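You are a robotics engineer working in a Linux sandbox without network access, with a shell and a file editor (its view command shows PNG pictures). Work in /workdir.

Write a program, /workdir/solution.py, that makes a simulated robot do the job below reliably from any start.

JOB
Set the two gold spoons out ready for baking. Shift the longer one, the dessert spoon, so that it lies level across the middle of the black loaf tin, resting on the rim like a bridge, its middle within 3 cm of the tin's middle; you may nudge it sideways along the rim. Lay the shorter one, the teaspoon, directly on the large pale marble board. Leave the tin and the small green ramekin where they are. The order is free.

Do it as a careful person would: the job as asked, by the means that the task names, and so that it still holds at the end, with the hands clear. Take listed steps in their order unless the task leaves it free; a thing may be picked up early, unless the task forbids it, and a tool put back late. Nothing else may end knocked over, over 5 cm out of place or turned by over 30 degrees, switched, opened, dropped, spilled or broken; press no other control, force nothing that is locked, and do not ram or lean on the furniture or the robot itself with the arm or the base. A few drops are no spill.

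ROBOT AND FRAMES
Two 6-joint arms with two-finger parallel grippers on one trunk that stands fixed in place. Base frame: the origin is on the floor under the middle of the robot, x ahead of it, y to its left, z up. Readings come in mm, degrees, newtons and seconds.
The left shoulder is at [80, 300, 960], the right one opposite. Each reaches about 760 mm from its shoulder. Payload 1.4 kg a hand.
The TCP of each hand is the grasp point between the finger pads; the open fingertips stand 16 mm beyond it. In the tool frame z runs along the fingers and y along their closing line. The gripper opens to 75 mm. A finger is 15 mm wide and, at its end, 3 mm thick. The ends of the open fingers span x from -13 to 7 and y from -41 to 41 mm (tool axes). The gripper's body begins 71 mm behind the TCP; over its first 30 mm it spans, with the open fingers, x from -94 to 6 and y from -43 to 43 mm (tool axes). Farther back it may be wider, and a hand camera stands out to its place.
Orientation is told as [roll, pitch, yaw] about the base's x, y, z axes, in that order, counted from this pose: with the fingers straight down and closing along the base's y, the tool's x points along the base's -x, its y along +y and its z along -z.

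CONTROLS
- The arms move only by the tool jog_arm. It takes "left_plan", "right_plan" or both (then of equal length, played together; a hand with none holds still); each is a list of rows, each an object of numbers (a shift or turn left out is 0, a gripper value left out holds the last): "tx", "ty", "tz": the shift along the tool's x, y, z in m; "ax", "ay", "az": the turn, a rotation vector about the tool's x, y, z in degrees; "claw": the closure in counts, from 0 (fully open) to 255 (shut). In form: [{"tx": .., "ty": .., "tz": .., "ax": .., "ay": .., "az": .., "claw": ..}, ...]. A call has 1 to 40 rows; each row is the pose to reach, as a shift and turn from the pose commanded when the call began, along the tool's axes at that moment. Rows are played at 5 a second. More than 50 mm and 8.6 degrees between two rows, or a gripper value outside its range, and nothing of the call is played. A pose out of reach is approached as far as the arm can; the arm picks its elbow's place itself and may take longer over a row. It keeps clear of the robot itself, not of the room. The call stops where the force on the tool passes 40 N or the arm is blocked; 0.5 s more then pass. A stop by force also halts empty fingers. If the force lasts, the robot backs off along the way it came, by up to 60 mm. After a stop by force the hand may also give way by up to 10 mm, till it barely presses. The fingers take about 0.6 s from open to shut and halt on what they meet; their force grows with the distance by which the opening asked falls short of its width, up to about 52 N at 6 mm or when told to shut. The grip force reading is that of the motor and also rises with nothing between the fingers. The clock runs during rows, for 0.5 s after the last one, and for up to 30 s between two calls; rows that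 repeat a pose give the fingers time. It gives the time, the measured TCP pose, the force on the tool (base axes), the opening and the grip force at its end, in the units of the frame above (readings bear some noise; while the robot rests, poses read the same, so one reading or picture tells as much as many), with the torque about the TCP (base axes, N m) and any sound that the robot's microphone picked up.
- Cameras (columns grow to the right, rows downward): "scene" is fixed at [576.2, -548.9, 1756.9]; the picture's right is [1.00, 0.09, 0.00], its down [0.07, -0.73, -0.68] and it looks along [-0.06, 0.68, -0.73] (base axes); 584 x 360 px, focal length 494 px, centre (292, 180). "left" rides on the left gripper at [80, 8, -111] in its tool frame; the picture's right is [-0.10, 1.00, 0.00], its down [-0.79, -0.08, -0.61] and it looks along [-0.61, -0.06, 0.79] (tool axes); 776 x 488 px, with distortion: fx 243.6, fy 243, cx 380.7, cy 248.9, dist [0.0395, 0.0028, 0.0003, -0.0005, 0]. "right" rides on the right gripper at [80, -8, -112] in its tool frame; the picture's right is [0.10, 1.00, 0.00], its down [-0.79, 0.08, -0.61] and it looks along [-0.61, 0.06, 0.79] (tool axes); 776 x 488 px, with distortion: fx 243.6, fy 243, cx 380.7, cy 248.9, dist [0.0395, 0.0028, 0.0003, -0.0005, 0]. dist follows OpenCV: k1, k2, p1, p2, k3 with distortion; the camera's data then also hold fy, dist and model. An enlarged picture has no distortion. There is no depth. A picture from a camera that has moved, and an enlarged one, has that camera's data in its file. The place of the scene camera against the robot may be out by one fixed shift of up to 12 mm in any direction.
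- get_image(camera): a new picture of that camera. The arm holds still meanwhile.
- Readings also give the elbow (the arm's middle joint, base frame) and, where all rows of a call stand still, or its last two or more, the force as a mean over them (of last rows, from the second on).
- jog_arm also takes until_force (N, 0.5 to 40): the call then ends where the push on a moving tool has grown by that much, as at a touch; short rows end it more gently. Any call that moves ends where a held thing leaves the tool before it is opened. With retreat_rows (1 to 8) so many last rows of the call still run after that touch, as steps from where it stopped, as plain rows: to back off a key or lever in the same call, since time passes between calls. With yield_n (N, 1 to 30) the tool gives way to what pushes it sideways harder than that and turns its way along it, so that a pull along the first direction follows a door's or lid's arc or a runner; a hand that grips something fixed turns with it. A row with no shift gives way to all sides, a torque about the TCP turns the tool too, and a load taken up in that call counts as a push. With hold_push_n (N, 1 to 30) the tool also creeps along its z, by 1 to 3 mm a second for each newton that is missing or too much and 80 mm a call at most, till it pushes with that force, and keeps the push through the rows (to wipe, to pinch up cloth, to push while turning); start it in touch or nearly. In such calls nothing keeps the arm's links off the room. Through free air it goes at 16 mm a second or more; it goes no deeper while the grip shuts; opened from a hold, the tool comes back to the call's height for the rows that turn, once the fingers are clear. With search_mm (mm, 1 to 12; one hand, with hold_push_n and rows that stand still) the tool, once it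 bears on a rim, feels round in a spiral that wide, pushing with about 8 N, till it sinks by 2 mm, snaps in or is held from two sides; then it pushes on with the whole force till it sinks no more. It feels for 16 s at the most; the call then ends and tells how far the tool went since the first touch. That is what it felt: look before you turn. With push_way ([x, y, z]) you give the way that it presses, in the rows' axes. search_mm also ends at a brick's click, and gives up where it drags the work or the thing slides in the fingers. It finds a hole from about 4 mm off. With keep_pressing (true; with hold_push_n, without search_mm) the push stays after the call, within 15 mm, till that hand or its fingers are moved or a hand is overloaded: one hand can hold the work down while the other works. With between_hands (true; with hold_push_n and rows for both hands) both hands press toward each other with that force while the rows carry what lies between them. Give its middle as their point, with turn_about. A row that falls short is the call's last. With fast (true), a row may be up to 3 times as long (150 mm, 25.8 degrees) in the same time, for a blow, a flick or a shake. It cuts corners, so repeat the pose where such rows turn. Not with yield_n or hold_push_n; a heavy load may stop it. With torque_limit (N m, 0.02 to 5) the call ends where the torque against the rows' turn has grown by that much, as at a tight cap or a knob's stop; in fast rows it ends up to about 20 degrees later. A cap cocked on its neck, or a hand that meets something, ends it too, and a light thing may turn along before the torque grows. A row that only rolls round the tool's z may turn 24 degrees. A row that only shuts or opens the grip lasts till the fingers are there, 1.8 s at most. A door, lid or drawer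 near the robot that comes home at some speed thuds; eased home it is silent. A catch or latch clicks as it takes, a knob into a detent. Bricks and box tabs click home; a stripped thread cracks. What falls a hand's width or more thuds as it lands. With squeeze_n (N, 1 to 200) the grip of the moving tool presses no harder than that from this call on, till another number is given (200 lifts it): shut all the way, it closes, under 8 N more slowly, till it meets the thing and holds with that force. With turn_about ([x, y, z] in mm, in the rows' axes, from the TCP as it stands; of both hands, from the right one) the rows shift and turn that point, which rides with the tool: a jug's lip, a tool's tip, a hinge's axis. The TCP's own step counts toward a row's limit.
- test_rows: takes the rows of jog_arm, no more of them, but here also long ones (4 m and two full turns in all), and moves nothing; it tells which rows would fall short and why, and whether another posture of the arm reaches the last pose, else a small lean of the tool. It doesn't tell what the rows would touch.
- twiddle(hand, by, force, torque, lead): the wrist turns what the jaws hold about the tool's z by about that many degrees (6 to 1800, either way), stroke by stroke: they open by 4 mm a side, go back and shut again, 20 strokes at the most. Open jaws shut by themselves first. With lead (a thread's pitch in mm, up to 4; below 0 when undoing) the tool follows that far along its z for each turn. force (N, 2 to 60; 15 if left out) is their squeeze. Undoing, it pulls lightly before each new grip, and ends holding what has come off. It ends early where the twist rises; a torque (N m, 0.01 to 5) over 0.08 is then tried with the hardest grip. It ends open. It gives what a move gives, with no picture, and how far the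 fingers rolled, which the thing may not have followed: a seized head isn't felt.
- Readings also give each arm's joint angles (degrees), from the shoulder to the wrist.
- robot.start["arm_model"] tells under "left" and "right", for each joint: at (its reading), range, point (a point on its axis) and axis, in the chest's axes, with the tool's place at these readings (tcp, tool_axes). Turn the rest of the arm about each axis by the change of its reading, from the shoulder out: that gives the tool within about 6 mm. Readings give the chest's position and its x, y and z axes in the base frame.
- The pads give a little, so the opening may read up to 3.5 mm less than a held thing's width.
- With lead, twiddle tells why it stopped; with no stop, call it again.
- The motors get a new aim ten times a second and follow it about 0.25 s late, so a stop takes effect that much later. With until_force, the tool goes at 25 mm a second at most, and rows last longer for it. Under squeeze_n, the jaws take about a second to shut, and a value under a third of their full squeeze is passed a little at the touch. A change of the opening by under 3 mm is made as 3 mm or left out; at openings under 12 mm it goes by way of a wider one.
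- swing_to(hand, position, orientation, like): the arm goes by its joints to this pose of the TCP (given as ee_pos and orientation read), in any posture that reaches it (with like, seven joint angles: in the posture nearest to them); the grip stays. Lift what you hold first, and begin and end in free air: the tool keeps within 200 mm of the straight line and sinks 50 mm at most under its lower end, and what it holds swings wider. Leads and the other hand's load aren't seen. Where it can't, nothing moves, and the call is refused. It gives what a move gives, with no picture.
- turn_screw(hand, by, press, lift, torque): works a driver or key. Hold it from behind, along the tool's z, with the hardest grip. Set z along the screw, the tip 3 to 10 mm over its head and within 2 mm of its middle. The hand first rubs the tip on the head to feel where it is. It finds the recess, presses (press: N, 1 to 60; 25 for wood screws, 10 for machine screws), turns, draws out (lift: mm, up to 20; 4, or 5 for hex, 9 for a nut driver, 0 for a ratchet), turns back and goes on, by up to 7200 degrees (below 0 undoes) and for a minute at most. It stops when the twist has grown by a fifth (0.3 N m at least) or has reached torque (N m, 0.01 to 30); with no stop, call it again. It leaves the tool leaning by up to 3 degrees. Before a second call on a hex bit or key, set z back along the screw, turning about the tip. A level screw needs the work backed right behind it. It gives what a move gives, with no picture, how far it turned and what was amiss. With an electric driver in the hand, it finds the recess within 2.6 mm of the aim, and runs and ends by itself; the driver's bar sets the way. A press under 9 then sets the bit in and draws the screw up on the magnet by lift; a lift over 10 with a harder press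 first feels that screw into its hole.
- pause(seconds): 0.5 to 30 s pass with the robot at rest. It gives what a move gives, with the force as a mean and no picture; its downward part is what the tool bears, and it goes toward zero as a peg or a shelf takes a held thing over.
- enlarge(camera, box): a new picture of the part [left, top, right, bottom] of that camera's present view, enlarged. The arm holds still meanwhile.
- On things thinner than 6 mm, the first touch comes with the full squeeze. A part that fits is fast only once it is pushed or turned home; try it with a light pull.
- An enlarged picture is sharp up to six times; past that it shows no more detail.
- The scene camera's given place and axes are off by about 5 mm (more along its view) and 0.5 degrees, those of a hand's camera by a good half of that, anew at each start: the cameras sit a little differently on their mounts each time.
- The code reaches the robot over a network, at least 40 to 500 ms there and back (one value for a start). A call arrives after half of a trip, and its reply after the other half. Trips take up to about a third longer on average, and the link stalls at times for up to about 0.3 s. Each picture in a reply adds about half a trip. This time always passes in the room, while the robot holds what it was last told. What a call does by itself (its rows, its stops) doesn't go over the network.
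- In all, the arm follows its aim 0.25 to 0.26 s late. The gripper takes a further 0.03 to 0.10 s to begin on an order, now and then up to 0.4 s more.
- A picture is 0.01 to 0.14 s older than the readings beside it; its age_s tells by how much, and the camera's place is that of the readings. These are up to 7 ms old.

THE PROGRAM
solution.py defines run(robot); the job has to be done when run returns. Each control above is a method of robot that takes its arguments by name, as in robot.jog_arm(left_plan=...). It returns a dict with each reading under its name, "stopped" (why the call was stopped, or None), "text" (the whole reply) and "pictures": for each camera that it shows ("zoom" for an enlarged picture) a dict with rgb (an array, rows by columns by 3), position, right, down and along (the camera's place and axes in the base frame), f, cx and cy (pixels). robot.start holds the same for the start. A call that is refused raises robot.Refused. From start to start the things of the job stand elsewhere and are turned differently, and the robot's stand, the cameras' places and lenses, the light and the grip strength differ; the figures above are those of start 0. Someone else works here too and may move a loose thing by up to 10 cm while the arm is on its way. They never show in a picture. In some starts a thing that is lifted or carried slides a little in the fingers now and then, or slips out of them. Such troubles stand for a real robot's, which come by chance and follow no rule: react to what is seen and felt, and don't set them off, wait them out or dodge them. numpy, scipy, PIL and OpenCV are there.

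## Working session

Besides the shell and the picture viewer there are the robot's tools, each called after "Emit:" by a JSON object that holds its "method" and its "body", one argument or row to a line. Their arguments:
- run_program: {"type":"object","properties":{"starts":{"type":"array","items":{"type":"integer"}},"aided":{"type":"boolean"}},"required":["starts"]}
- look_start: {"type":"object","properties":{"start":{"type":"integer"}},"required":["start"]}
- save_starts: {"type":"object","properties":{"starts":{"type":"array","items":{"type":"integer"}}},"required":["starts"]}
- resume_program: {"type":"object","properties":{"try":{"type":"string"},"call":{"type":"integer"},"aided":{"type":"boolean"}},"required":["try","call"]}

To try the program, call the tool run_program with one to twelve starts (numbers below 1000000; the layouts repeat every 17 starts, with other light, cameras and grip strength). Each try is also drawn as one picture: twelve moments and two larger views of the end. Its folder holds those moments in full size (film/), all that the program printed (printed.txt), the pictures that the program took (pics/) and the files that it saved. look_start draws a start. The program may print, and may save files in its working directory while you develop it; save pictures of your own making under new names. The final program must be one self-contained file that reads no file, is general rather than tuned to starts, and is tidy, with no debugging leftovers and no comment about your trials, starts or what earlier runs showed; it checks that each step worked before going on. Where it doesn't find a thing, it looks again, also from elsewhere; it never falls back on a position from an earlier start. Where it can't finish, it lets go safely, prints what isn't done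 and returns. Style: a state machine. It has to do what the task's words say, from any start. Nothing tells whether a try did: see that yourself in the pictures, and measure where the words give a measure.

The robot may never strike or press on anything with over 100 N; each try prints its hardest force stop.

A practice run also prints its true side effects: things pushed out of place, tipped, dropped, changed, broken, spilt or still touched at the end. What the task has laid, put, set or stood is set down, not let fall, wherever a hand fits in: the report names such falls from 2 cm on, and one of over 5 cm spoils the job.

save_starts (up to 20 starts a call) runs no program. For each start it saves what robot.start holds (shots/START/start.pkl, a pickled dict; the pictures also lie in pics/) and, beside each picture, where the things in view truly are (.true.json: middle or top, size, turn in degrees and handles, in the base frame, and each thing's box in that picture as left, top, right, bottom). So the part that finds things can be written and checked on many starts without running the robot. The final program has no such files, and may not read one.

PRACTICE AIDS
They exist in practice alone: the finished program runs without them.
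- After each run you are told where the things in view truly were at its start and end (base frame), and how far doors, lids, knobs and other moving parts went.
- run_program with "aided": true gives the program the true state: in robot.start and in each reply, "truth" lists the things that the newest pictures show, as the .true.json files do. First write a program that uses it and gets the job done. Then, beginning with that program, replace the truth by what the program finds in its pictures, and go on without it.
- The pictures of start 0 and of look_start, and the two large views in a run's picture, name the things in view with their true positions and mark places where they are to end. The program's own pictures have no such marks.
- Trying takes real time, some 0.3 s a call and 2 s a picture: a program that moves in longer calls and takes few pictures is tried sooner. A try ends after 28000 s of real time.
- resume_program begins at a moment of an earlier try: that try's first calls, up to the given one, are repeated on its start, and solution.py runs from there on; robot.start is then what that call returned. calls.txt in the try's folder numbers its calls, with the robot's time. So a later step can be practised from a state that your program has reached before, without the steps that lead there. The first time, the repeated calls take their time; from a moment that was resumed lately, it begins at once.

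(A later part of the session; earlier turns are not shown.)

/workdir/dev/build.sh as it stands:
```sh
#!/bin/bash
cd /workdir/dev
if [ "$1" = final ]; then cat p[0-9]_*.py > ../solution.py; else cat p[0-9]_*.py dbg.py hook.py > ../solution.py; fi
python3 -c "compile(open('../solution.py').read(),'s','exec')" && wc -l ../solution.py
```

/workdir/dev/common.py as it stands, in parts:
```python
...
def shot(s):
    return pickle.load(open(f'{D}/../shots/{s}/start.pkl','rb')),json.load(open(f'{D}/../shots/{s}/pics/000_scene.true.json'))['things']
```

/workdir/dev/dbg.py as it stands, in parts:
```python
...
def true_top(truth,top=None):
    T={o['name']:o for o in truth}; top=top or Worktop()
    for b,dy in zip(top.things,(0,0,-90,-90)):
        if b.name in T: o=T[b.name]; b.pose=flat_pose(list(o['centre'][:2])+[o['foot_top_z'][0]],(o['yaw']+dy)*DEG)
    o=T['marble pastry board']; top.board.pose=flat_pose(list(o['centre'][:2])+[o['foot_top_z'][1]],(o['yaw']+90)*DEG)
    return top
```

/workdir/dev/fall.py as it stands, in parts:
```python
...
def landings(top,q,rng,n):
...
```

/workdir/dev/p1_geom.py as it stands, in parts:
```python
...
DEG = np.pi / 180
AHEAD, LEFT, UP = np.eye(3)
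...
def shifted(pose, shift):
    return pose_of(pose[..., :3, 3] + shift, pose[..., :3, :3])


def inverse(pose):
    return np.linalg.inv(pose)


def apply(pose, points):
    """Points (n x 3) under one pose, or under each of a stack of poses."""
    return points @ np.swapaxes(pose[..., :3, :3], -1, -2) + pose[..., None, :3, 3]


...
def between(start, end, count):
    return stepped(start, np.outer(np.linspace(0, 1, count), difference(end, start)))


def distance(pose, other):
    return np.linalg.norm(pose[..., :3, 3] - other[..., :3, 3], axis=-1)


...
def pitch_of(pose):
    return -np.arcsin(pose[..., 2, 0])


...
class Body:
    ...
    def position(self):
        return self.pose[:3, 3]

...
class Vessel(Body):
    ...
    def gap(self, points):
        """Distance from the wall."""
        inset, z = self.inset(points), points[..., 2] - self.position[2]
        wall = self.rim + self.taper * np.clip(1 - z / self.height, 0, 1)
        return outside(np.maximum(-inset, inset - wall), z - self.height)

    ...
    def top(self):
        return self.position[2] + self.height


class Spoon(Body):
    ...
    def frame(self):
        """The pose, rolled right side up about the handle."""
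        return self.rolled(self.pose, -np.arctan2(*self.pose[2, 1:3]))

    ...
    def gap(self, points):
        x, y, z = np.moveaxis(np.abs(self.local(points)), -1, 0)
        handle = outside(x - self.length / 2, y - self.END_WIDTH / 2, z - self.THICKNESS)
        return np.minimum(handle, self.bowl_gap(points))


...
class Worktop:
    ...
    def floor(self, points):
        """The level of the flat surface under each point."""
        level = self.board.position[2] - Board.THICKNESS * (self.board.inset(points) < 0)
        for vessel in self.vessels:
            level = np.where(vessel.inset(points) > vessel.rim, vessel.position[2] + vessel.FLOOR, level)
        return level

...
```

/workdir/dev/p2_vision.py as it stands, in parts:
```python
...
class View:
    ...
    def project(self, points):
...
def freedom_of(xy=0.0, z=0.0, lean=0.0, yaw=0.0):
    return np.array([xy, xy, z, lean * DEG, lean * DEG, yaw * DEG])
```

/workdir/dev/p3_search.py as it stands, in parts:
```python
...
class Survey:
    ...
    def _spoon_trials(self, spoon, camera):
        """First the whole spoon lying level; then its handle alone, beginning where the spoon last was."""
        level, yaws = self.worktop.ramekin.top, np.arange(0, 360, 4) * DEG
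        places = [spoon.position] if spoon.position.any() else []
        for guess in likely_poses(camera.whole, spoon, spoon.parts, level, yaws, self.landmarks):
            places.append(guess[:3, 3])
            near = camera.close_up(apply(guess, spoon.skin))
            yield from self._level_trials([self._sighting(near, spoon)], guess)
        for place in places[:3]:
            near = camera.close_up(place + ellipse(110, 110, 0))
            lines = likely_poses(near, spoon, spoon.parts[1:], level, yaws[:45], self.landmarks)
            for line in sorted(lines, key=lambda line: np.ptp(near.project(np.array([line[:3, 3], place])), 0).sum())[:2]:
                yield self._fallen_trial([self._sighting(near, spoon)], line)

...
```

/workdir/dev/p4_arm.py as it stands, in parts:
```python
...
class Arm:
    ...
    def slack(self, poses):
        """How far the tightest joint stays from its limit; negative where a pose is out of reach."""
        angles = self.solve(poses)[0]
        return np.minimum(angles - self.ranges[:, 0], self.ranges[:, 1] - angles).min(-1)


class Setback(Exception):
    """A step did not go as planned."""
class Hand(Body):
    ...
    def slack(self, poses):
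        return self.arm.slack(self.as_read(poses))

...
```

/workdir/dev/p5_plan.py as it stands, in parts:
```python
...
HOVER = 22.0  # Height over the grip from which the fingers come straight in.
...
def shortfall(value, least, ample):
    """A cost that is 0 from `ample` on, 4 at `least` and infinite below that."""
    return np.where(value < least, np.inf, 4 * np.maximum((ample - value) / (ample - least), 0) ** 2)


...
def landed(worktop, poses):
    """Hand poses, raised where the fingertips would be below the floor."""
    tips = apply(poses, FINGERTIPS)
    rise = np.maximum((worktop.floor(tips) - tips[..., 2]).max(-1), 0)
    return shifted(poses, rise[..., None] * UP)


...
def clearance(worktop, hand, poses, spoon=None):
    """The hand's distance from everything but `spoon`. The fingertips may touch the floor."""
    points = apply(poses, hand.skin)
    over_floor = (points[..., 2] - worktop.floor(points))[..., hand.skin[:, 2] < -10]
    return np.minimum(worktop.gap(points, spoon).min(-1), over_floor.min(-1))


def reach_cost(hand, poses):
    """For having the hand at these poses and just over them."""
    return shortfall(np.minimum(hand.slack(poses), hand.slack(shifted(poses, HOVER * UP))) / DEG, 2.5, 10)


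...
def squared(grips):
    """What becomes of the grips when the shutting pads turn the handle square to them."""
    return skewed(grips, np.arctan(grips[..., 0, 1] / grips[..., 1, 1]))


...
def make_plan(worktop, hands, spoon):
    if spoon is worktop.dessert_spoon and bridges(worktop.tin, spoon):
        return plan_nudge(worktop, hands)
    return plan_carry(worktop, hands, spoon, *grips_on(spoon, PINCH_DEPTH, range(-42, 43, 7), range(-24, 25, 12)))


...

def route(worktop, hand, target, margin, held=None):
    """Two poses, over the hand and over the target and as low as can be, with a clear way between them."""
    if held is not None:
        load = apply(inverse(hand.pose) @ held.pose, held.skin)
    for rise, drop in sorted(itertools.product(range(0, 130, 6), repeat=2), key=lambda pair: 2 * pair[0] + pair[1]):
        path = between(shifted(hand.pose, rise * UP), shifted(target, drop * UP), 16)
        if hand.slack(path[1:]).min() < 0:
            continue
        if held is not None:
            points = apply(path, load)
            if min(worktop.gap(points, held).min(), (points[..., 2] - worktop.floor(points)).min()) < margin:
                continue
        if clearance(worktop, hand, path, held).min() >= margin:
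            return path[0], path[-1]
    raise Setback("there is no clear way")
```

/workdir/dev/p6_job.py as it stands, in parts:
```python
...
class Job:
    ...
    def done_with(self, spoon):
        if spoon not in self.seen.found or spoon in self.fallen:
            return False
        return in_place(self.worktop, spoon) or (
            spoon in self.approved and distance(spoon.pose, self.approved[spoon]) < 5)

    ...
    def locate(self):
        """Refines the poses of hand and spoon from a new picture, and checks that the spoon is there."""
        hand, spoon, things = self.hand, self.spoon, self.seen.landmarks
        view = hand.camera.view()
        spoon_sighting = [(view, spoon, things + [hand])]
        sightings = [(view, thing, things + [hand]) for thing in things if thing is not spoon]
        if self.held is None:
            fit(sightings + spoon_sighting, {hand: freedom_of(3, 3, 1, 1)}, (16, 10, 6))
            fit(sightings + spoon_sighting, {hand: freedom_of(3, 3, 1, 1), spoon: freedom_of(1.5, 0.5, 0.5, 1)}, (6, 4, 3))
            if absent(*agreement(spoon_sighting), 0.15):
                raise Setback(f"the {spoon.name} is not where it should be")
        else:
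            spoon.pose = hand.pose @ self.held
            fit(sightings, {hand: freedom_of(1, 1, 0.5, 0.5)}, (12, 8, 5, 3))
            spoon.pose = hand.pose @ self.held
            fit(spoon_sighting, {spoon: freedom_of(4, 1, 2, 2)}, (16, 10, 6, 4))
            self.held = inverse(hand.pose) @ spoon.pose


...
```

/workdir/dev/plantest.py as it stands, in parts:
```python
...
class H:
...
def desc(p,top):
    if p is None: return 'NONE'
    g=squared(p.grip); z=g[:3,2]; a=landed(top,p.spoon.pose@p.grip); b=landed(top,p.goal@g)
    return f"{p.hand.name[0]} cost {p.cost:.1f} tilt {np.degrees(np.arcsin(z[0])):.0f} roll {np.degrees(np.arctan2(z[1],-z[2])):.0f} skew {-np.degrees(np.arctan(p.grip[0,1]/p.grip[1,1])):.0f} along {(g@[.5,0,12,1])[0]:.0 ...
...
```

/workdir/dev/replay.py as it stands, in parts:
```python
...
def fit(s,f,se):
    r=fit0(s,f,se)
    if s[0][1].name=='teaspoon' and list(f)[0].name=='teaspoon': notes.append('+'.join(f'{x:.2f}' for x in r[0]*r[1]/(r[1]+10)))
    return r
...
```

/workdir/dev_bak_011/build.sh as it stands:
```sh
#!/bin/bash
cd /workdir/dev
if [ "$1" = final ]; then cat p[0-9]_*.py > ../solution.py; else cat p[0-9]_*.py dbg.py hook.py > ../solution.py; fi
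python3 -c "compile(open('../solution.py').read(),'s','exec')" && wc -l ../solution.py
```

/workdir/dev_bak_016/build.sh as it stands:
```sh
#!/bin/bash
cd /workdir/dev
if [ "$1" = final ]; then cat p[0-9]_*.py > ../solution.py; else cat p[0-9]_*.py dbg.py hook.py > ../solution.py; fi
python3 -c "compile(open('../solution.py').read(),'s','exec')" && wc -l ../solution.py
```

```bash
cd /workdir/dev; python3 - <<'EOF'
s=open('p5_plan.py').read()
i=s.index('def route(')
s=s[:i]+'''def route(worktop, hand, target, margin, held=None):
    """Two poses, over the hand and over the target and as low as can be, with a clear way between them.

    A held spoon that lies in a tight place may stay as near to things as it is at either end.
    """
    def gaps(path):
        room = clearance(worktop, hand, path, held)
        if held is None:
            return room
        points = apply(path @ inverse(hand.pose) @ held.pose, held.skin)
        return np.minimum(room, worktop.gap(points, held).min(-1))

    def heights(lifts):
        return max(hand.position[2] + lifts[0], target[2, 3] + lifts[1]), sum(lifts)

    for rise, drop in sorted(itertools.product(range(0 if held is None else 10, 130, 5), repeat=2), key=heights):
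        path = between(shifted(hand.pose, rise * UP), shifted(target, drop * UP), 16)
        if hand.slack(path[1:]).min() >= 0:
            room = gaps(path)
            if room.min() >= (margin if held is None else min(margin, room[0], room[-1])):
                return path[0], path[-1]
    raise Setback("there is no clear way")
'''
open('p5_plan.py','w').write(s)
s=open('p6_job.py').read()
s=s.replace("self.approved[spoon]) < 5)","self.approved[spoon]) < 20)")
open('p6_job.py','w').write(s)
EOF
cat > rt.py <<'EOF'
from fall import *
for s in map(int,sys.argv[1:]):
    st,tr=shot(s); top=true_top(tr); hands=[H(st,k) for k in('left','right')]; sp=top.teaspoon
    q=make_plan(top,hands,sp); rng=np.random.default_rng(s); out=[]
    for k,pose in enumerate([sp.pose]+landings(top,q,rng,3)):
        sp.pose=pose; p=make_plan(top,hands,sp)
        if p is None: out.append('none'); continue
        h=p.hand; h.pose=landed(top,sp.frame@p.grip); h.position=h.pose[:3,3]; t=landed(top,p.goal@squared(p.grip))
        try:
            t0=time.time(); a,b=route(top,h,t,9,sp); path=between(a,b,40); pts=apply(path@inverse(h.pose)@sp.pose,sp.skin)
            out.append(f'[z{pose[2,3]-926:.0f} p{pitch_of(pose)/DEG:.0f}] {distance(a,h.pose):.0f}/{distance(b,t):.0f} hand {clearance(top,h,path,sp).min():.0f} load {top.gap(pts,sp).min():.0f}/{(pts[...,2]-top.floor(pts)).min():.0f}')
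        except Setback: out.append('NO WAY')
    print(s,' | '.join(out))
EOF
python3 rt.py 0 1 2 3 4 5 6 7 8 > /tmp/f1.txt 2>&1 & python3 rt.py 9 10 11 12 13 14 15 16 > /tmp/f2.txt 2>&1; wait; cat /tmp/f1.txt /tmp/f2.txt
```

```text
0 [z42 p-0] 20/45 hand 10 load 12/50 | [z25 p22] 10/20 hand 17 load 9/5 | [z19 p16] 10/20 hand 10 load 6/7 | [z32 p24] 10/15 hand 12 load 5/2
1 [z42 p-0] 15/50 hand 9 load 14/52 | [z24 p20] 10/30 hand 16 load 7/11 | [z7 p2] 35/40 hand 19 load 0/38 | [z27 p23] 10/35 hand 21 load 9/11
2 [z42 p-0] 15/50 hand 9 load 14/52 | [z42 p-1] 15/40 hand 15 load 9/45 | [z25 p21] 10/20 hand 11 load 9/3 | NO WAY
3 [z42 p-0] 20/45 hand 9 load 14/52 | [z44 p-40] 45/95 hand 47 load 11/46 | [z24 p-16] 25/50 hand 16 load 5/30 | [z27 p23] 10/30 hand 16 load 8/11
4 [z42 p-0] 15/50 hand 9 load 14/52 | [z0 p-0] 10/10 hand 33 load 22/10 | [z26 p23] 10/35 hand 17 load 9/10 | [z0 p-0] 10/10 hand 33 load 1/10
5 [z42 p-0] 45/35 hand 20 load 9/40 | [z23 p19] 10/10 hand 14 load 7/-2 | [z34 p6] 25/50 hand 10 load 14/52 | [z40 p-37] 75/50 hand 34 load 9/30
6 [z42 p-0] 15/50 hand 9 load 14/52 | [z28 p24] 10/30 hand 18 load 6/10 | [z22 p19] 10/30 hand 37 load 8/10 | [z42 p-39] 25/55 hand 12 load 3/25
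7 [z42 p-0] 25/40 hand 11 load 9/45 | [z22 p18] 10/30 hand 21 load 6/11 | NO WAY | [z20 p17] 10/15 hand 23 load 7/10
8 [z42 p-0] 25/40 hand 11 load 11/48 | [z34 p-30] 70/45 hand 36 load 11/30 | [z20 p17] 15/25 hand 27 load 9/15 | NO WAY
9 [z42 p-0] 15/50 hand 9 load 14/52 | [z17 p15] 10/15 hand 13 load 5/10 | [z23 p19] 10/30 hand 26 load 9/11 | [z36 p8] 25/45 hand 9 load 13/51
10 [z42 p-0] 45/35 hand 19 load 9/40 | none | [z27 p24] 25/40 hand 10 load 13/25 | none
11 [z42 p-0] 20/45 hand 10 load 12/51 | [z46 p-43] 105/55 hand 54 load 9/13 | [z42 p-1] 20/40 hand 9 load 9/45 | [z0 p-0] 10/10 hand 12 load 12/10
12 [z42 p-0] 15/50 hand 9 load 14/52 | [z34 p2] 10/45 hand 16 load 3/41 | [z42 p-1] 10/45 hand 15 load 9/47 | [z0 p-0] 10/10 hand 33 load 8/10
13 [z42 p-0] 20/45 hand 10 load 12/50 | [z24 p21] 10/15 hand 17 load 9/1 | [z42 p-1] 30/40 hand 10 load 12/49 | [z0 p-0] 10/10 hand 15 load 15/10
14 [z42 p-0] 20/45 hand 10 load 11/50 | [z0 p-0] 10/10 hand 10 load 23/10 | [z23 p19] 10/20 hand 23 load 8/11 | [z24 p21] 15/25 hand 15 load 10/15
15 [z42 p-0] 15/55 hand 10 load 15/53 | [z23 p19] 10/30 hand 24 load 7/11 | [z26 p23] 10/35 hand 19 load 9/10 | [z30 p27] 10/25 hand 14 load 8/10
16 [z42 p-0] 20/45 hand 9 load 14/52 | [z26 p23] 10/25 hand 13 load 8/10 | [z24 p21] 15/25 hand 25 load 10/15 | [z39 p-35] 50/85 hand 53 load 10/49
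```

```bash
cd /workdir/dev; python3 - <<'EOF'
s=open('p5_plan.py').read()
s=s.replace('''        return np.minimum(room, worktop.gap(points, held).min(-1))
''','''        return np.min([room, worktop.gap(points, held).min(-1), (points[..., 2] - worktop.floor(points)).min(-1)], 0)
''')
s=s.replace('''    """For having the hand at these poses and just over them."""
    return shortfall(np.minimum(hand.slack(poses), hand.slack(shifted(poses, HOVER * UP))) / DEG, 2.5, 10)
''','''    """For having the hand at these poses, just over them, and as high as it carries a spoon."""
    at, over, high = (hand.slack(shifted(poses, height * UP)) / DEG for height in (0, HOVER, 2.3 * HOVER))
    return shortfall(np.minimum(at, over), 2.5, 10) + 2 * (high < 0)
''')
open('p5_plan.py','w').write(s)
s=open('rt.py').read()
s=s.replace("out.append('NO WAY')","out.append(f'NO WAY [z{pose[2,3]-926:.0f} p{pitch_of(pose)/DEG:.0f}] {desc(p,top)} goalpitch {pitch_of(p.goal)/DEG:.0f}')")
open('rt.py','w').write(s)
EOF
python3 rt.py 0 1 2 3 4 5 6 7 8 > /tmp/f1.txt 2>&1 & python3 rt.py 9 10 11 12 13 14 15 16 > /tmp/f2.txt 2>&1; wait; cat /tmp/f1.txt /tmp/f2.txt
```

```text
0 [z42 p-0] 20/45 hand 10 load 12/50 | [z25 p22] 10/10 hand 17 load 8/-2 | [z19 p16] 10/10 hand 19 load 3/-1 | [z32 p24] 10/10 hand 12 load 4/-3
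1 [z42 p-0] 15/50 hand 9 load 14/52 | [z24 p20] 10/30 hand 16 load 7/11 | [z7 p2] 35/40 hand 19 load 0/38 | [z27 p23] 10/35 hand 18 load 9/11
2 [z42 p-0] 15/50 hand 9 load 14/52 | [z42 p-1] 10/50 hand 12 load 9/47 | [z25 p21] 10/10 hand 10 load 8/-7 | [z44 p-41] 10/10 hand 18 load -4/-30
3 [z42 p-0] 20/45 hand 10 load 14/52 | [z44 p-40] 10/10 hand 21 load -4/-29 | [z24 p-16] 10/10 hand 9 load -3/-5 | [z27 p23] 10/30 hand 16 load 8/11
4 [z42 p-0] 15/50 hand 9 load 14/52 | [z0 p-0] 10/10 hand 33 load 22/10 | [z26 p23] 10/35 hand 17 load 9/10 | [z0 p-0] 10/10 hand 33 load 1/10
5 [z42 p-0] 15/50 hand 9 load 14/52 | [z23 p19] 10/10 hand 12 load 7/-3 | [z34 p6] 25/45 hand 10 load 13/50 | [z40 p-37] 10/10 hand -2 load -3/-10
6 [z42 p-0] 15/50 hand 9 load 14/52 | [z28 p24] 10/30 hand 17 load 6/10 | [z22 p19] 15/30 hand 38 load 10/15 | [z42 p-39] 25/55 hand 12 load 3/25
7 [z42 p-0] 15/55 hand 10 load 15/53 | [z22 p18] 10/30 hand 21 load 6/11 | [z9 p-4] 35/45 hand 21 load 3/37 | [z20 p17] 10/15 hand 23 load 7/10
8 [z42 p-0] 15/55 hand 10 load 15/53 | [z31 p-21] 50/55 hand 24 load 10/45 | [z21 p18] 15/25 hand 26 load 9/15 | [z39 p-35] 10/10 hand 13 load -4/-24
9 [z42 p-0] 15/50 hand 9 load 14/52 | [z17 p15] 10/10 hand 13 load 5/10 | [z23 p19] 10/25 hand 28 load 9/11 | [z36 p8] 10/50 hand 1 load -0/37
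10 [z42 p-0] 15/55 hand 10 load 15/53 | none | [z42 p-0] 15/50 hand 11 load 15/53 | [z42 p-0] 15/55 hand 9 load 15/53
11 [z42 p-0] 15/55 hand 10 load 15/53 | [z42 p-4] 10/45 hand 14 load 8/44 | [z42 p-1] 20/40 hand 9 load 11/48 | [z0 p-0] 10/10 hand 17 load 12/10
12 [z42 p-0] 15/50 hand 9 load 14/52 | [z34 p2] 10/40 hand 16 load 3/41 | [z42 p-1] 10/45 hand 15 load 9/47 | [z0 p-0] 10/10 hand 33 load 8/10
13 [z42 p-0] 15/50 hand 9 load 14/52 | [z22 p19] 10/10 hand 18 load 8/0 | [z42 p-0] 10/45 hand 14 load 10/48 | [z0 p-0] 10/10 hand 14 load 18/10
14 [z42 p-0] 20/45 hand 10 load 12/51 | [z0 p-0] 10/10 hand 10 load 23/10 | [z23 p19] 10/30 hand 28 load 8/11 | [z24 p21] 15/25 hand 11 load 9/15
15 [z42 p-0] 15/55 hand 10 load 15/53 | [z23 p19] 10/30 hand 23 load 7/11 | [z26 p23] 10/35 hand 23 load 9/10 | [z30 p27] 10/25 hand 14 load 8/10
16 [z42 p-0] 20/45 hand 9 load 14/52 | [z26 p23] 10/25 hand 13 load 8/10 | [z24 p21] 15/25 hand 25 load 10/15 | [z39 p-35] 10/10 hand 19 load -4/-24
```

```bash
cd /workdir/dev; python3 - <<'EOF'
s=open('p5_plan.py').read()
i=s.index('def route(')
s=s[:i]+'''def route(worktop, hand, target, margin, held=None):
    """Two poses, over the hand and over the target and as low as can be, with a clear way between them."""
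    def heights(lifts):
        return max(hand.position[2] + lifts[0], target[2, 3] + lifts[1]), sum(lifts)

    def is_clear(path):
        room = clearance(worktop, hand, path, held)
        if held is None:
            return room.min() >= margin
        load = apply(path @ inverse(hand.pose) @ held.pose, held.skin)
        room = np.minimum(room, worktop.gap(load, held).min(-1))
        ramp = distance(path, path[0]) / 4  # A spoon may begin or end in a tight place.
        needed = np.minimum(max(room[0], 0) + ramp, max(room[-1], 4) + ramp[::-1])
        return (room >= np.minimum(needed, margin)).all() and (load[..., 2] - worktop.floor(load)).min() >= margin

    for rise, drop in sorted(itertools.product(range(0 if held is None else 10, 130, 5), repeat=2), key=heights):
        path = between(shifted(hand.pose, rise * UP), shifted(target, drop * UP), 16)
        if hand.slack(path[1:]).min() >= 0 and is_clear(path):
            return path[0], path[-1]
    raise Setback("there is no clear way")
'''
open('p5_plan.py','w').write(s)
EOF
python3 rt.py 0 1 2 3 4 5 6 7 8 > /tmp/f1.txt 2>&1 & python3 rt.py 9 10 11 12 13 14 15 16 > /tmp/f2.txt 2>&1; wait; cat /tmp/f1.txt /tmp/f2.txt
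```

```text
0 [z42 p-0] 20/45 hand 10 load 12/50 | [z25 p22] 10/25 hand 17 load 9/10 | [z19 p16] 10/25 hand 19 load 6/11 | [z32 p24] 10/30 hand 12 load 5/15
1 [z42 p-0] 15/50 hand 9 load 14/52 | [z24 p20] 15/25 hand 17 load 9/16 | [z7 p2] 45/45 hand 22 load 10/48 | [z27 p23] 10/35 hand 18 load 9/11
2 [z42 p-0] 15/50 hand 9 load 14/52 | [z42 p-1] 10/50 hand 12 load 9/47 | [z25 p21] 10/30 hand 13 load 10/11 | [z44 p-41] 115/60 hand 39 load 9/20
3 [z42 p-0] 20/45 hand 10 load 14/52 | [z44 p-40] 45/95 hand 47 load 11/46 | [z24 p-16] 45/65 hand 33 load 9/48 | [z27 p23] 10/35 hand 16 load 8/11
4 [z42 p-0] 15/50 hand 9 load 14/52 | [z0 p-0] 10/10 hand 33 load 22/10 | [z26 p23] 10/35 hand 17 load 9/10 | [z0 p-0] 10/10 hand 33 load 1/10
5 [z42 p-0] 15/50 hand 9 load 14/52 | [z23 p19] 10/25 hand 12 load 7/11 | [z34 p6] 25/45 hand 10 load 13/50 | [z40 p-37] 75/50 hand 34 load 9/30
6 [z42 p-0] 15/50 hand 9 load 14/52 | [z28 p24] 15/30 hand 19 load 9/15 | [z22 p19] 15/30 hand 38 load 10/15 | [z42 p-39] 35/60 hand 20 load 4/35
7 [z42 p-0] 15/55 hand 10 load 15/53 | [z22 p18] 15/20 hand 23 load 9/16 | [z9 p-4] 45/45 hand 26 load 12/47 | [z20 p17] 15/10 hand 18 load 10/15
8 [z42 p-0] 15/55 hand 10 load 15/53 | [z31 p-21] 50/55 hand 24 load 10/45 | [z21 p18] 15/25 hand 26 load 9/15 | NO WAY [z39 p-35] l cost 14.9 tilt 23 roll -14 skew -0 along 28 slack 44/17 clear 13/12 goalpitch -35
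9 [z42 p-0] 15/50 hand 9 load 14/52 | [z17 p15] 10/20 hand 16 load 5/10 | [z23 p19] 10/30 hand 28 load 9/11 | [z36 p8] 20/55 hand 10 load 8/47
10 [z42 p-0] 15/55 hand 10 load 15/53 | none | [z42 p-0] 15/50 hand 11 load 15/53 | [z42 p-0] 15/55 hand 9 load 15/53
11 [z42 p-0] 15/55 hand 10 load 15/53 | [z42 p-4] 15/45 hand 18 load 11/49 | [z42 p-1] 20/40 hand 9 load 11/48 | [z0 p-0] 10/10 hand 17 load 12/10
12 [z42 p-0] 15/50 hand 9 load 14/52 | [z34 p2] 20/45 hand 20 load 11/50 | [z42 p-1] 10/45 hand 15 load 9/47 | [z0 p-0] 10/10 hand 33 load 8/10
13 [z42 p-0] 15/50 hand 9 load 14/52 | [z22 p19] 10/20 hand 18 load 8/10 | [z42 p-0] 10/45 hand 14 load 10/48 | [z0 p-0] 10/10 hand 14 load 18/10
14 [z42 p-0] 20/45 hand 10 load 12/51 | [z0 p-0] 10/10 hand 10 load 23/10 | [z23 p19] 15/25 hand 29 load 10/16 | [z24 p21] 15/25 hand 11 load 9/15
15 [z42 p-0] 15/55 hand 10 load 15/53 | [z23 p19] 15/25 hand 25 load 10/16 | [z26 p23] 10/35 hand 23 load 9/10 | [z30 p27] 10/30 hand 14 load 8/10
16 [z42 p-0] 20/45 hand 9 load 14/52 | [z26 p23] 10/30 hand 13 load 8/10 | [z24 p21] 15/25 hand 25 load 10/15 | [z39 p-35] 50/85 hand 53 load 10/49
```

```bash
cd /workdir/dev; python3 - <<'EOF'
s=open('p5_plan.py').read()
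a=s.index('    def is_clear(path):'); b=s.index('    for rise, drop in sorted')
s=s[:a]+'''    def is_clear(path):
        """The margin is built up on the way where the path begins, or a spoon ends, in a tight place."""
        room, ramp = clearance(worktop, hand, path, held), distance(path, path[0]) / 4
        needed = margin
        if held is not None:
            load = apply(path @ inverse(hand.pose) @ held.pose, held.skin)
            if (load[..., 2] - worktop.floor(load)).min() < margin:
                return False
            room = np.minimum(room, worktop.gap(load, held).min(-1))
            needed = np.minimum(margin, max(room[-1], 4) + ramp[::-1])
        return (room >= np.minimum(needed, max(room[0], 0) + ramp)).all()

'''+s[b:]
open('p5_plan.py','w').write(s)
EOF
awk 'length>120{print FILENAME": "FNR": "length}' p[0-9]_*.py; ./build.sh final; python3 -m pyflakes ../solution.py 2>&1 | head; python3 - <<'EOF'
import ast,re
src=open('/workdir/solution.py').read(); t=ast.parse(src)
names=set()
for n in ast.walk(t):
    if isinstance(n,(ast.FunctionDef,ast.ClassDef)): names.add(n.name)
    if isinstance(n,ast.Name) and isinstance(n.ctx,ast.Store): names.add(n.id)
    if isinstance(n,ast.Attribute) and isinstance(n.ctx,ast.Store): names.add(n.attr)
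    if isinstance(n,ast.alias): names.add(n.asname or n.name)
print([n for n in names if len(re.findall(r'\b'+n+r'\b',src))<2])
EOF
```

```text
p3_search.py: 216: 122
p6_job.py: 268: 123
1432 ../solution.py
python3.13: No module named pyflakes
['nudge', 'straddle', 'approach', 'withdraw', 'look_again', 'set_down', 'let_go', 'survey', 'carry', 'pick_up']
```

```bash
cd /workdir/dev; python3 - <<'EOF'
s=open('p3_search.py').read()
old='''            for line in sorted(lines, key=lambda line: np.ptp(near.project(np.array([line[:3, 3], place])), 0).sum())[:2]:
'''
new='''            lines.sort(key=lambda line: np.linalg.norm(near.project(line[:3, 3]) - near.project(place)))
            for line in lines[:2]:
'''
assert old in s
open('p3_search.py','w').write(s.replace(old,new))
s=open('p6_job.py').read()
old='''            fit(sightings + spoon_sighting, {hand: freedom_of(3, 3, 1, 1)}, (16, 10, 6))
            fit(sightings + spoon_sighting, {hand: freedom_of(3, 3, 1, 1), spoon: freedom_of(1.5, 0.5, 0.5, 1)}, (6, 4, 3))
'''
new='''            freedom = {hand: freedom_of(3, 3, 1, 1)}
            fit(sightings + spoon_sighting, freedom, (16, 10, 6))
            fit(sightings + spoon_sighting, freedom | {spoon: freedom_of(1.5, 0.5, 0.5, 1)}, (6, 4, 3))
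'''
assert old in s
open('p6_job.py','w').write(s.replace(old,new))
EOF
./build.sh; python3 replay.py 015_start28:1 2>&1 | cut -c1-200 | tail -5
```

```text
1543 ../solution.py
015_start28 5s 0.67 0.77 
    teaspoon [652.7 324.4 922.7] yaw -37.6 pitch 1.6 roll 180 False
    confirm True 2s 0.66+0.00 0.72+0.00 0.55+0.53 0.46+0.54 0.45+0.41 0.61+0.26 0.29+0.27 0.32+0.32 0.41+0.20 0.45+0.33 0.45+0.29 0.46+0.26 0.45+0.27 0.42+0.31 0.87+0.23 0.33+0.28 0.32+0.35 0.88+0.71 
    teaspoon [657.7 267.8 952.9] yaw 3.6 pitch 27.2 roll -170 False
    plan cost 24.1 tilt 74 roll -7 along 16 goal [669.5 320.3 917.6] 4 27
```

Emit:
{"method": "run_program", "body": {
  "starts": [108,109,110,111,112,113,114,115,116,117,118]
}}

```text
start 108: the program ran to its end; ended at 116 s after 88 calls; force stops 0; side effects: none; picture: runs/018_start108/film.png
truly, at the start (base frame, mm): dessert spoon middle [608.0, -136.0, 999.0], turned 127.0 degrees; loaf tin middle [557.0, -68.0, 961.0], turned 127.0 degrees; teaspoon middle [446.0, 98.0, 972.0], turned 127.0 degrees; marble pastry board middle [581.0, 49.0, 918.0], turned 40.0 degrees; ramekin middle [445.0, 98.0, 947.0], turned 37.0 degrees; radio volume knob middle [700.0, 314.0, 1042.0], turned to 0.0 degrees (shut 0.0, open 210.0); dishwasher door middle [505.0, -82.0, 524.0], turned to 0.0 degrees (shut 0.0, open 88.0)
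truly, at the end (base frame, mm): dessert spoon middle [559.0, -69.0, 999.0], turned 127.0 degrees; loaf tin middle [557.0, -68.0, 961.0], turned 127.0 degrees; teaspoon middle [522.0, 192.0, 929.0], turned 113.0 degrees; marble pastry board middle [581.0, 49.0, 918.0], turned 40.0 degrees; ramekin middle [445.0, 98.0, 947.0], turned 37.0 degrees; dishwasher door middle [505.0, -82.0, 524.0], turned to 0.0 degrees (shut 0.0, open 88.0); radio volume knob middle [700.0, 314.0, 1042.0], turned to 0.0 degrees (shut 0.0, open 210.0)
truly, parts that move: radio volume knob turns from 0 (shut) to 210 (open) degrees: 0 at the start, 0 to 0 on the way, 0 at the end; dishwasher door turns from 0 (shut) to 88 (open) degrees: 0 at the start, 0 to 0 on the way, 0 at the end; radio tuning knob turns from 0 (shut) to 240 (open) degrees: 0 at the start, 0 to 0 on the way, 0 at the end
Done: the dessert spoon lies across the middle of the tin.
Done: the teaspoon lies on the board.

start 109: the program ran to its end; ended at 129 s after 87 calls; force stops 0; side effects: none; picture: runs/018_start109/film.png
truly, at the start (base frame, mm): dessert spoon middle [618.0, -190.0, 999.0], turned 104.0 degrees; loaf tin middle [597.0, -107.0, 961.0], turned 104.0 degrees; teaspoon middle [559.0, 89.0, 972.0], turned 104.0 degrees; marble pastry board middle [665.0, -8.0, 918.0], turned 17.0 degrees; ramekin middle [559.0, 89.0, 947.0], turned 14.0 degrees
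truly, at the end (base frame, mm): dessert spoon middle [593.0, -108.0, 999.0], turned 105.0 degrees; loaf tin middle [597.0, -107.0, 961.0], turned 104.0 degrees; teaspoon middle [683.0, 136.0, 929.0], turned 78.0 degrees; marble pastry board middle [665.0, -8.0, 918.0], turned 17.0 degrees; ramekin middle [559.0, 89.0, 947.0], turned 14.0 degrees
truly, parts that move: radio tuning knob turns from 0 (shut) to 240 (open) degrees: 0 at the start, 0 to 0 on the way, 0 at the end; radio volume knob turns from 0 (shut) to 210 (open) degrees: 0 at the start, 0 to 0 on the way, 0 at the end
Done: the dessert spoon lies across the middle of the tin.
Done: the teaspoon lies on the board.

start 110: the program ran to its end; ended at 113 s after 84 calls; force stops 0; side effects: none; picture: runs/018_start110/film.png
truly, at the start (base frame, mm): dessert spoon middle [528.0, -200.0, 999.0], turned 82.0 degrees; loaf tin middle [539.0, -116.0, 961.0], turned 82.0 degrees; teaspoon middle [576.0, 81.0, 972.0], turned 82.0 degrees; marble pastry board middle [639.0, -49.0, 918.0], turned -5.0 degrees; ramekin middle [576.0, 81.0, 947.0], turned -8.0 degrees
truly, at the end (base frame, mm): dessert spoon middle [542.0, -117.0, 999.0], turned 82.0 degrees; loaf tin middle [539.0, -116.0, 961.0], turned 82.0 degrees; teaspoon middle [586.0, 148.0, 929.0], turned 82.0 degrees; marble pastry board middle [639.0, -49.0, 918.0], turned -5.0 degrees; ramekin middle [576.0, 81.0, 947.0], turned -8.0 degrees
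truly, parts that move: radio volume knob turns from 0 (shut) to 210 (open) degrees: 0 at the start, 0 to 0 on the way, 0 at the end
Done: the dessert spoon lies across the middle of the tin.
Done: the teaspoon lies on the board.

start 111: the program ran to its end; ended at 112 s after 87 calls; force stops 0; side effects: none; picture: runs/018_start111/film.png
truly, at the start (base frame, mm): dessert spoon middle [621.0, -116.0, 999.0], turned 105.0 degrees; loaf tin middle [598.0, -34.0, 961.0], turned 105.0 degrees; teaspoon middle [554.0, 161.0, 972.0], turned 106.0 degrees; marble pastry board middle [663.0, 67.0, 918.0], turned 18.0 degrees; ramekin middle [554.0, 161.0, 947.0], turned 16.0 degrees
truly, at the end (base frame, mm): dessert spoon middle [596.0, -35.0, 999.0], turned 105.0 degrees; loaf tin middle [598.0, -34.0, 961.0], turned 105.0 degrees; teaspoon middle [679.0, 228.0, 929.0], turned 92.0 degrees; marble pastry board middle [663.0, 67.0, 918.0], turned 18.0 degrees; ramekin middle [554.0, 161.0, 947.0], turned 16.0 degrees
truly, parts that move: radio tuning knob turns from 0 (shut) to 240 (open) degrees: 0 at the start, 0 to 0 on the way, 0 at the end; radio volume knob turns from 0 (shut) to 210 (open) degrees: 0 at the start, 0 to 0 on the way, 0 at the end
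Done: the dessert spoon lies across the middle of the tin.
Done: the teaspoon lies on the board.

start 112: the program ran to its end; ended at 125 s after 81 calls; force stops 0; side effects: none; picture: runs/018_start112/film.png
truly, at the start (base frame, mm): dessert spoon middle [528.0, -10.0, 999.0], turned 76.0 degrees; loaf tin middle [548.0, 73.0, 961.0], turned 76.0 degrees; teaspoon middle [605.0, 265.0, 972.0], turned 77.0 degrees; marble pastry board middle [654.0, 130.0, 918.0], turned -10.0 degrees; ramekin middle [604.0, 265.0, 947.0], turned -14.0 degrees; dishwasher door middle [549.0, 85.0, 524.0], turned to 0.0 degrees (shut 0.0, open 88.0)
truly, at the end (base frame, mm): dessert spoon middle [546.0, 77.0, 999.0], turned 77.0 degrees; loaf tin middle [548.0, 73.0, 961.0], turned 76.0 degrees; teaspoon middle [604.0, 328.0, 929.0], turned 86.0 degrees; marble pastry board middle [654.0, 130.0, 918.0], turned -11.0 degrees; ramekin middle [604.0, 265.0, 947.0], turned -13.0 degrees; dishwasher door middle [549.0, 85.0, 524.0], turned to 0.0 degrees (shut 0.0, open 88.0)
truly, parts that move: dishwasher door turns from 0 (shut) to 88 (open) degrees: 0 at the start, 0 to 0 on the way, 0 at the end; radio volume knob turns from 0 (shut) to 210 (open) degrees: 0 at the start, 0 to 0 on the way, 0 at the end; radio tuning knob turns from 0 (shut) to 240 (open) degrees: 0 at the start, 0 to 0 on the way, 0 at the end
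Done: the dessert spoon lies across the middle of the tin.
Done: the teaspoon lies on the board.

start 113: the program ran to its end; ended at 114 s after 85 calls; force stops 0; side effects: none; picture: runs/018_start113/film.png
truly, at the start (base frame, mm): dessert spoon middle [607.0, -39.0, 999.0], turned 94.0 degrees; loaf tin middle [600.0, 45.0, 961.0], turned 94.0 degrees; teaspoon middle [595.0, 246.0, 972.0], turned 94.0 degrees; marble pastry board middle [684.0, 132.0, 918.0], turned 7.0 degrees; ramekin middle [595.0, 246.0, 947.0], turned 4.0 degrees
truly, at the end (base frame, mm): dessert spoon middle [598.0, 41.0, 999.0], turned 95.0 degrees; loaf tin middle [600.0, 45.0, 961.0], turned 94.0 degrees; teaspoon middle [699.0, 301.0, 929.0], turned 94.0 degrees; marble pastry board middle [684.0, 132.0, 918.0], turned 7.0 degrees; ramekin middle [595.0, 246.0, 947.0], turned 4.0 degrees
truly, parts that move: radio tuning knob turns from 0 (shut) to 240 (open) degrees: 0 at the start, 0 to 0 on the way, 0 at the end; radio volume knob turns from 0 (shut) to 210 (open) degrees: 0 at the start, 0 to 0 on the way, 0 at the end
Done: the dessert spoon lies across the middle of the tin.
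Done: the teaspoon lies on the board.

start 114: the program ran to its end; ended at 119 s after 90 calls; force stops 0; side effects: none; picture: runs/018_start114/film.png
truly, at the start (base frame, mm): dessert spoon middle [694.0, 57.0, 999.0], turned 135.0 degrees; loaf tin middle [634.0, 117.0, 961.0], turned 135.0 degrees; teaspoon middle [500.0, 266.0, 972.0], turned 135.0 degrees; marble pastry board middle [641.0, 237.0, 918.0], turned 48.0 degrees; ramekin middle [500.0, 266.0, 947.0], turned 45.0 degrees; dishwasher start button middle [720.0, 1.0, 871.0], slid to -0.0 (shut 0.0, open 2.0)
truly, at the end (base frame, mm): dessert spoon middle [633.0, 113.0, 999.0], turned 152.0 degrees; loaf tin middle [634.0, 117.0, 961.0], turned 135.0 degrees; teaspoon middle [564.0, 369.0, 929.0], turned 122.0 degrees; marble pastry board middle [641.0, 237.0, 918.0], turned 48.0 degrees; ramekin middle [500.0, 266.0, 947.0], turned 45.0 degrees; dishwasher start button middle [720.0, 1.0, 871.0], slid to -0.0 (shut 0.0, open 2.0)
truly, parts that move: dishwasher start button slides from 0 (shut) to 2 (open) mm: -0 at the start, -0 to -0 on the way, -0 at the end; radio tuning knob turns from 0 (shut) to 240 (open) degrees: 0 at the start, 0 to 0 on the way, 0 at the end; radio volume knob turns from 0 (shut) to 210 (open) degrees: 0 at the start, 0 to 0 on the way, 0 at the end
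Done: the dessert spoon lies across the middle of the tin.
Done: the teaspoon lies on the board.

start 115: the program ran to its end; ended at 126 s after 85 calls; force stops 0; side effects: none; picture: runs/018_start115/film.png
truly, at the start (base frame, mm): dessert spoon middle [528.0, -49.0, 999.0], turned 80.0 degrees; loaf tin middle [542.0, 35.0, 961.0], turned 80.0 degrees; teaspoon middle [586.0, 231.0, 972.0], turned 80.0 degrees; marble pastry board middle [644.0, 99.0, 918.0], turned -7.0 degrees; ramekin middle [585.0, 231.0, 947.0], turned -10.0 degrees
truly, at the end (base frame, mm): dessert spoon middle [541.0, 35.0, 999.0], turned 80.0 degrees; loaf tin middle [542.0, 35.0, 961.0], turned 80.0 degrees; teaspoon middle [711.0, 268.0, 929.0], turned 79.0 degrees; marble pastry board middle [644.0, 99.0, 918.0], turned -7.0 degrees; ramekin middle [585.0, 231.0, 947.0], turned -10.0 degrees
truly, parts that move: radio volume knob turns from 0 (shut) to 210 (open) degrees: 0 at the start, 0 to 0 on the way, 0 at the end; radio tuning knob turns from 0 (shut) to 240 (open) degrees: 0 at the start, 0 to 0 on the way, 0 at the end
Done: the dessert spoon lies across the middle of the tin.
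Done: the teaspoon lies on the board.

start 116: the program ran to its end; ended at 109 s after 83 calls; force stops 0; side effects: none; picture: runs/018_start116/film.png
truly, at the start (base frame, mm): dessert spoon middle [593.0, -131.0, 999.0], turned 97.0 degrees; loaf tin middle [581.0, -47.0, 961.0], turned 97.0 degrees; teaspoon middle [565.0, 153.0, 972.0], turned 98.0 degrees; marble pastry board middle [660.0, 44.0, 918.0], turned 10.0 degrees; ramekin middle [565.0, 153.0, 947.0], turned 8.0 degrees
truly, at the end (base frame, mm): dessert spoon middle [579.0, -48.0, 999.0], turned 97.0 degrees; loaf tin middle [581.0, -47.0, 961.0], turned 97.0 degrees; teaspoon middle [686.0, 201.0, 929.0], turned 84.0 degrees; marble pastry board middle [660.0, 44.0, 918.0], turned 10.0 degrees; ramekin middle [565.0, 153.0, 947.0], turned 8.0 degrees
truly, parts that move: radio tuning knob turns from 0 (shut) to 240 (open) degrees: 0 at the start, 0 to 0 on the way, 0 at the end; radio volume knob turns from 0 (shut) to 210 (open) degrees: 0 at the start, 0 to 0 on the way, 0 at the end
Done: the dessert spoon lies across the middle of the tin.
Done: the teaspoon lies on the board.

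start 117: the program ran to its end; ended at 107 s after 81 calls; force stops 0; side effects: none; picture: runs/018_start117/film.png
truly, at the start (base frame, mm): dessert spoon middle [639.0, -176.0, 999.0], turned 125.0 degrees; loaf tin middle [589.0, -107.0, 961.0], turned 125.0 degrees; teaspoon middle [481.0, 62.0, 972.0], turned 126.0 degrees; marble pastry board middle [616.0, 11.0, 918.0], turned 39.0 degrees; ramekin middle [481.0, 62.0, 947.0], turned 35.0 degrees; radio volume knob middle [770.0, 314.0, 1042.0], turned to 0.0 degrees (shut 0.0, open 210.0); radio middle [827.0, 291.0, 972.0], turned -27.0 degrees
truly, at the end (base frame, mm): dessert spoon middle [589.0, -106.0, 999.0], turned 126.0 degrees; loaf tin middle [589.0, -107.0, 961.0], turned 125.0 degrees; teaspoon middle [563.0, 141.0, 929.0], turned 102.0 degrees; marble pastry board middle [616.0, 11.0, 918.0], turned 38.0 degrees; ramekin middle [481.0, 62.0, 947.0], turned 36.0 degrees; radio volume knob middle [770.0, 314.0, 1042.0], turned to 0.0 degrees (shut 0.0, open 210.0); radio middle [827.0, 291.0, 972.0], turned -27.0 degrees
truly, parts that move: radio volume knob turns from 0 (shut) to 210 (open) degrees: 0 at the start, 0 to 0 on the way, 0 at the end; radio tuning knob turns from 0 (shut) to 240 (open) degrees: 0 at the start, 0 to 0 on the way, 0 at the end
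Done: the dessert spoon lies across the middle of the tin.
Done: the teaspoon lies on the board.

start 118: the program ran to its end; ended at 228 s after 125 calls; force stops 0; side effects: none; picture: runs/018_start118/film.png
truly, at the start (base frame, mm): dessert spoon middle [495.0, 12.0, 999.0], turned -43.0 degrees; loaf tin middle [558.0, -45.0, 961.0], turned -43.0 degrees; teaspoon middle [698.0, -188.0, 972.0], turned -43.0 degrees; marble pastry board middle [556.0, -165.0, 918.0], turned -130.0 degrees; ramekin middle [698.0, -188.0, 947.0], turned -132.0 degrees; dishwasher door middle [505.0, -294.0, 524.0], turned to 0.0 degrees (shut 0.0, open 88.0)
truly, at the end (base frame, mm): dessert spoon middle [557.0, -42.0, 999.0], turned -42.0 degrees; loaf tin middle [558.0, -45.0, 961.0], turned -43.0 degrees; teaspoon middle [579.0, -241.0, 929.0], turned -42.0 degrees; marble pastry board middle [556.0, -165.0, 918.0], turned -130.0 degrees; dishwasher door middle [505.0, -294.0, 524.0], turned to 0.0 degrees (shut 0.0, open 88.0); ramekin middle [698.0, -188.0, 947.0], turned -132.0 degrees
truly, parts that move: dishwasher door turns from 0 (shut) to 88 (open) degrees: 0 at the start, 0 to 0 on the way, 0 at the end; radio volume knob turns from 0 (shut) to 210 (open) degrees: 0 at the start, 0 to 0 on the way, 0 at the end; radio tuning knob turns from 0 (shut) to 240 (open) degrees: 0 at the start, 0 to 0 on the way, 0 at the end
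CARRY: the right arm stopped in row 5 (right hand): the held thing left the tool; the commanded pose is now the measured one
Done: the dessert spoon lies across the middle of the tin.
Done: the teaspoon lies on the board.
```

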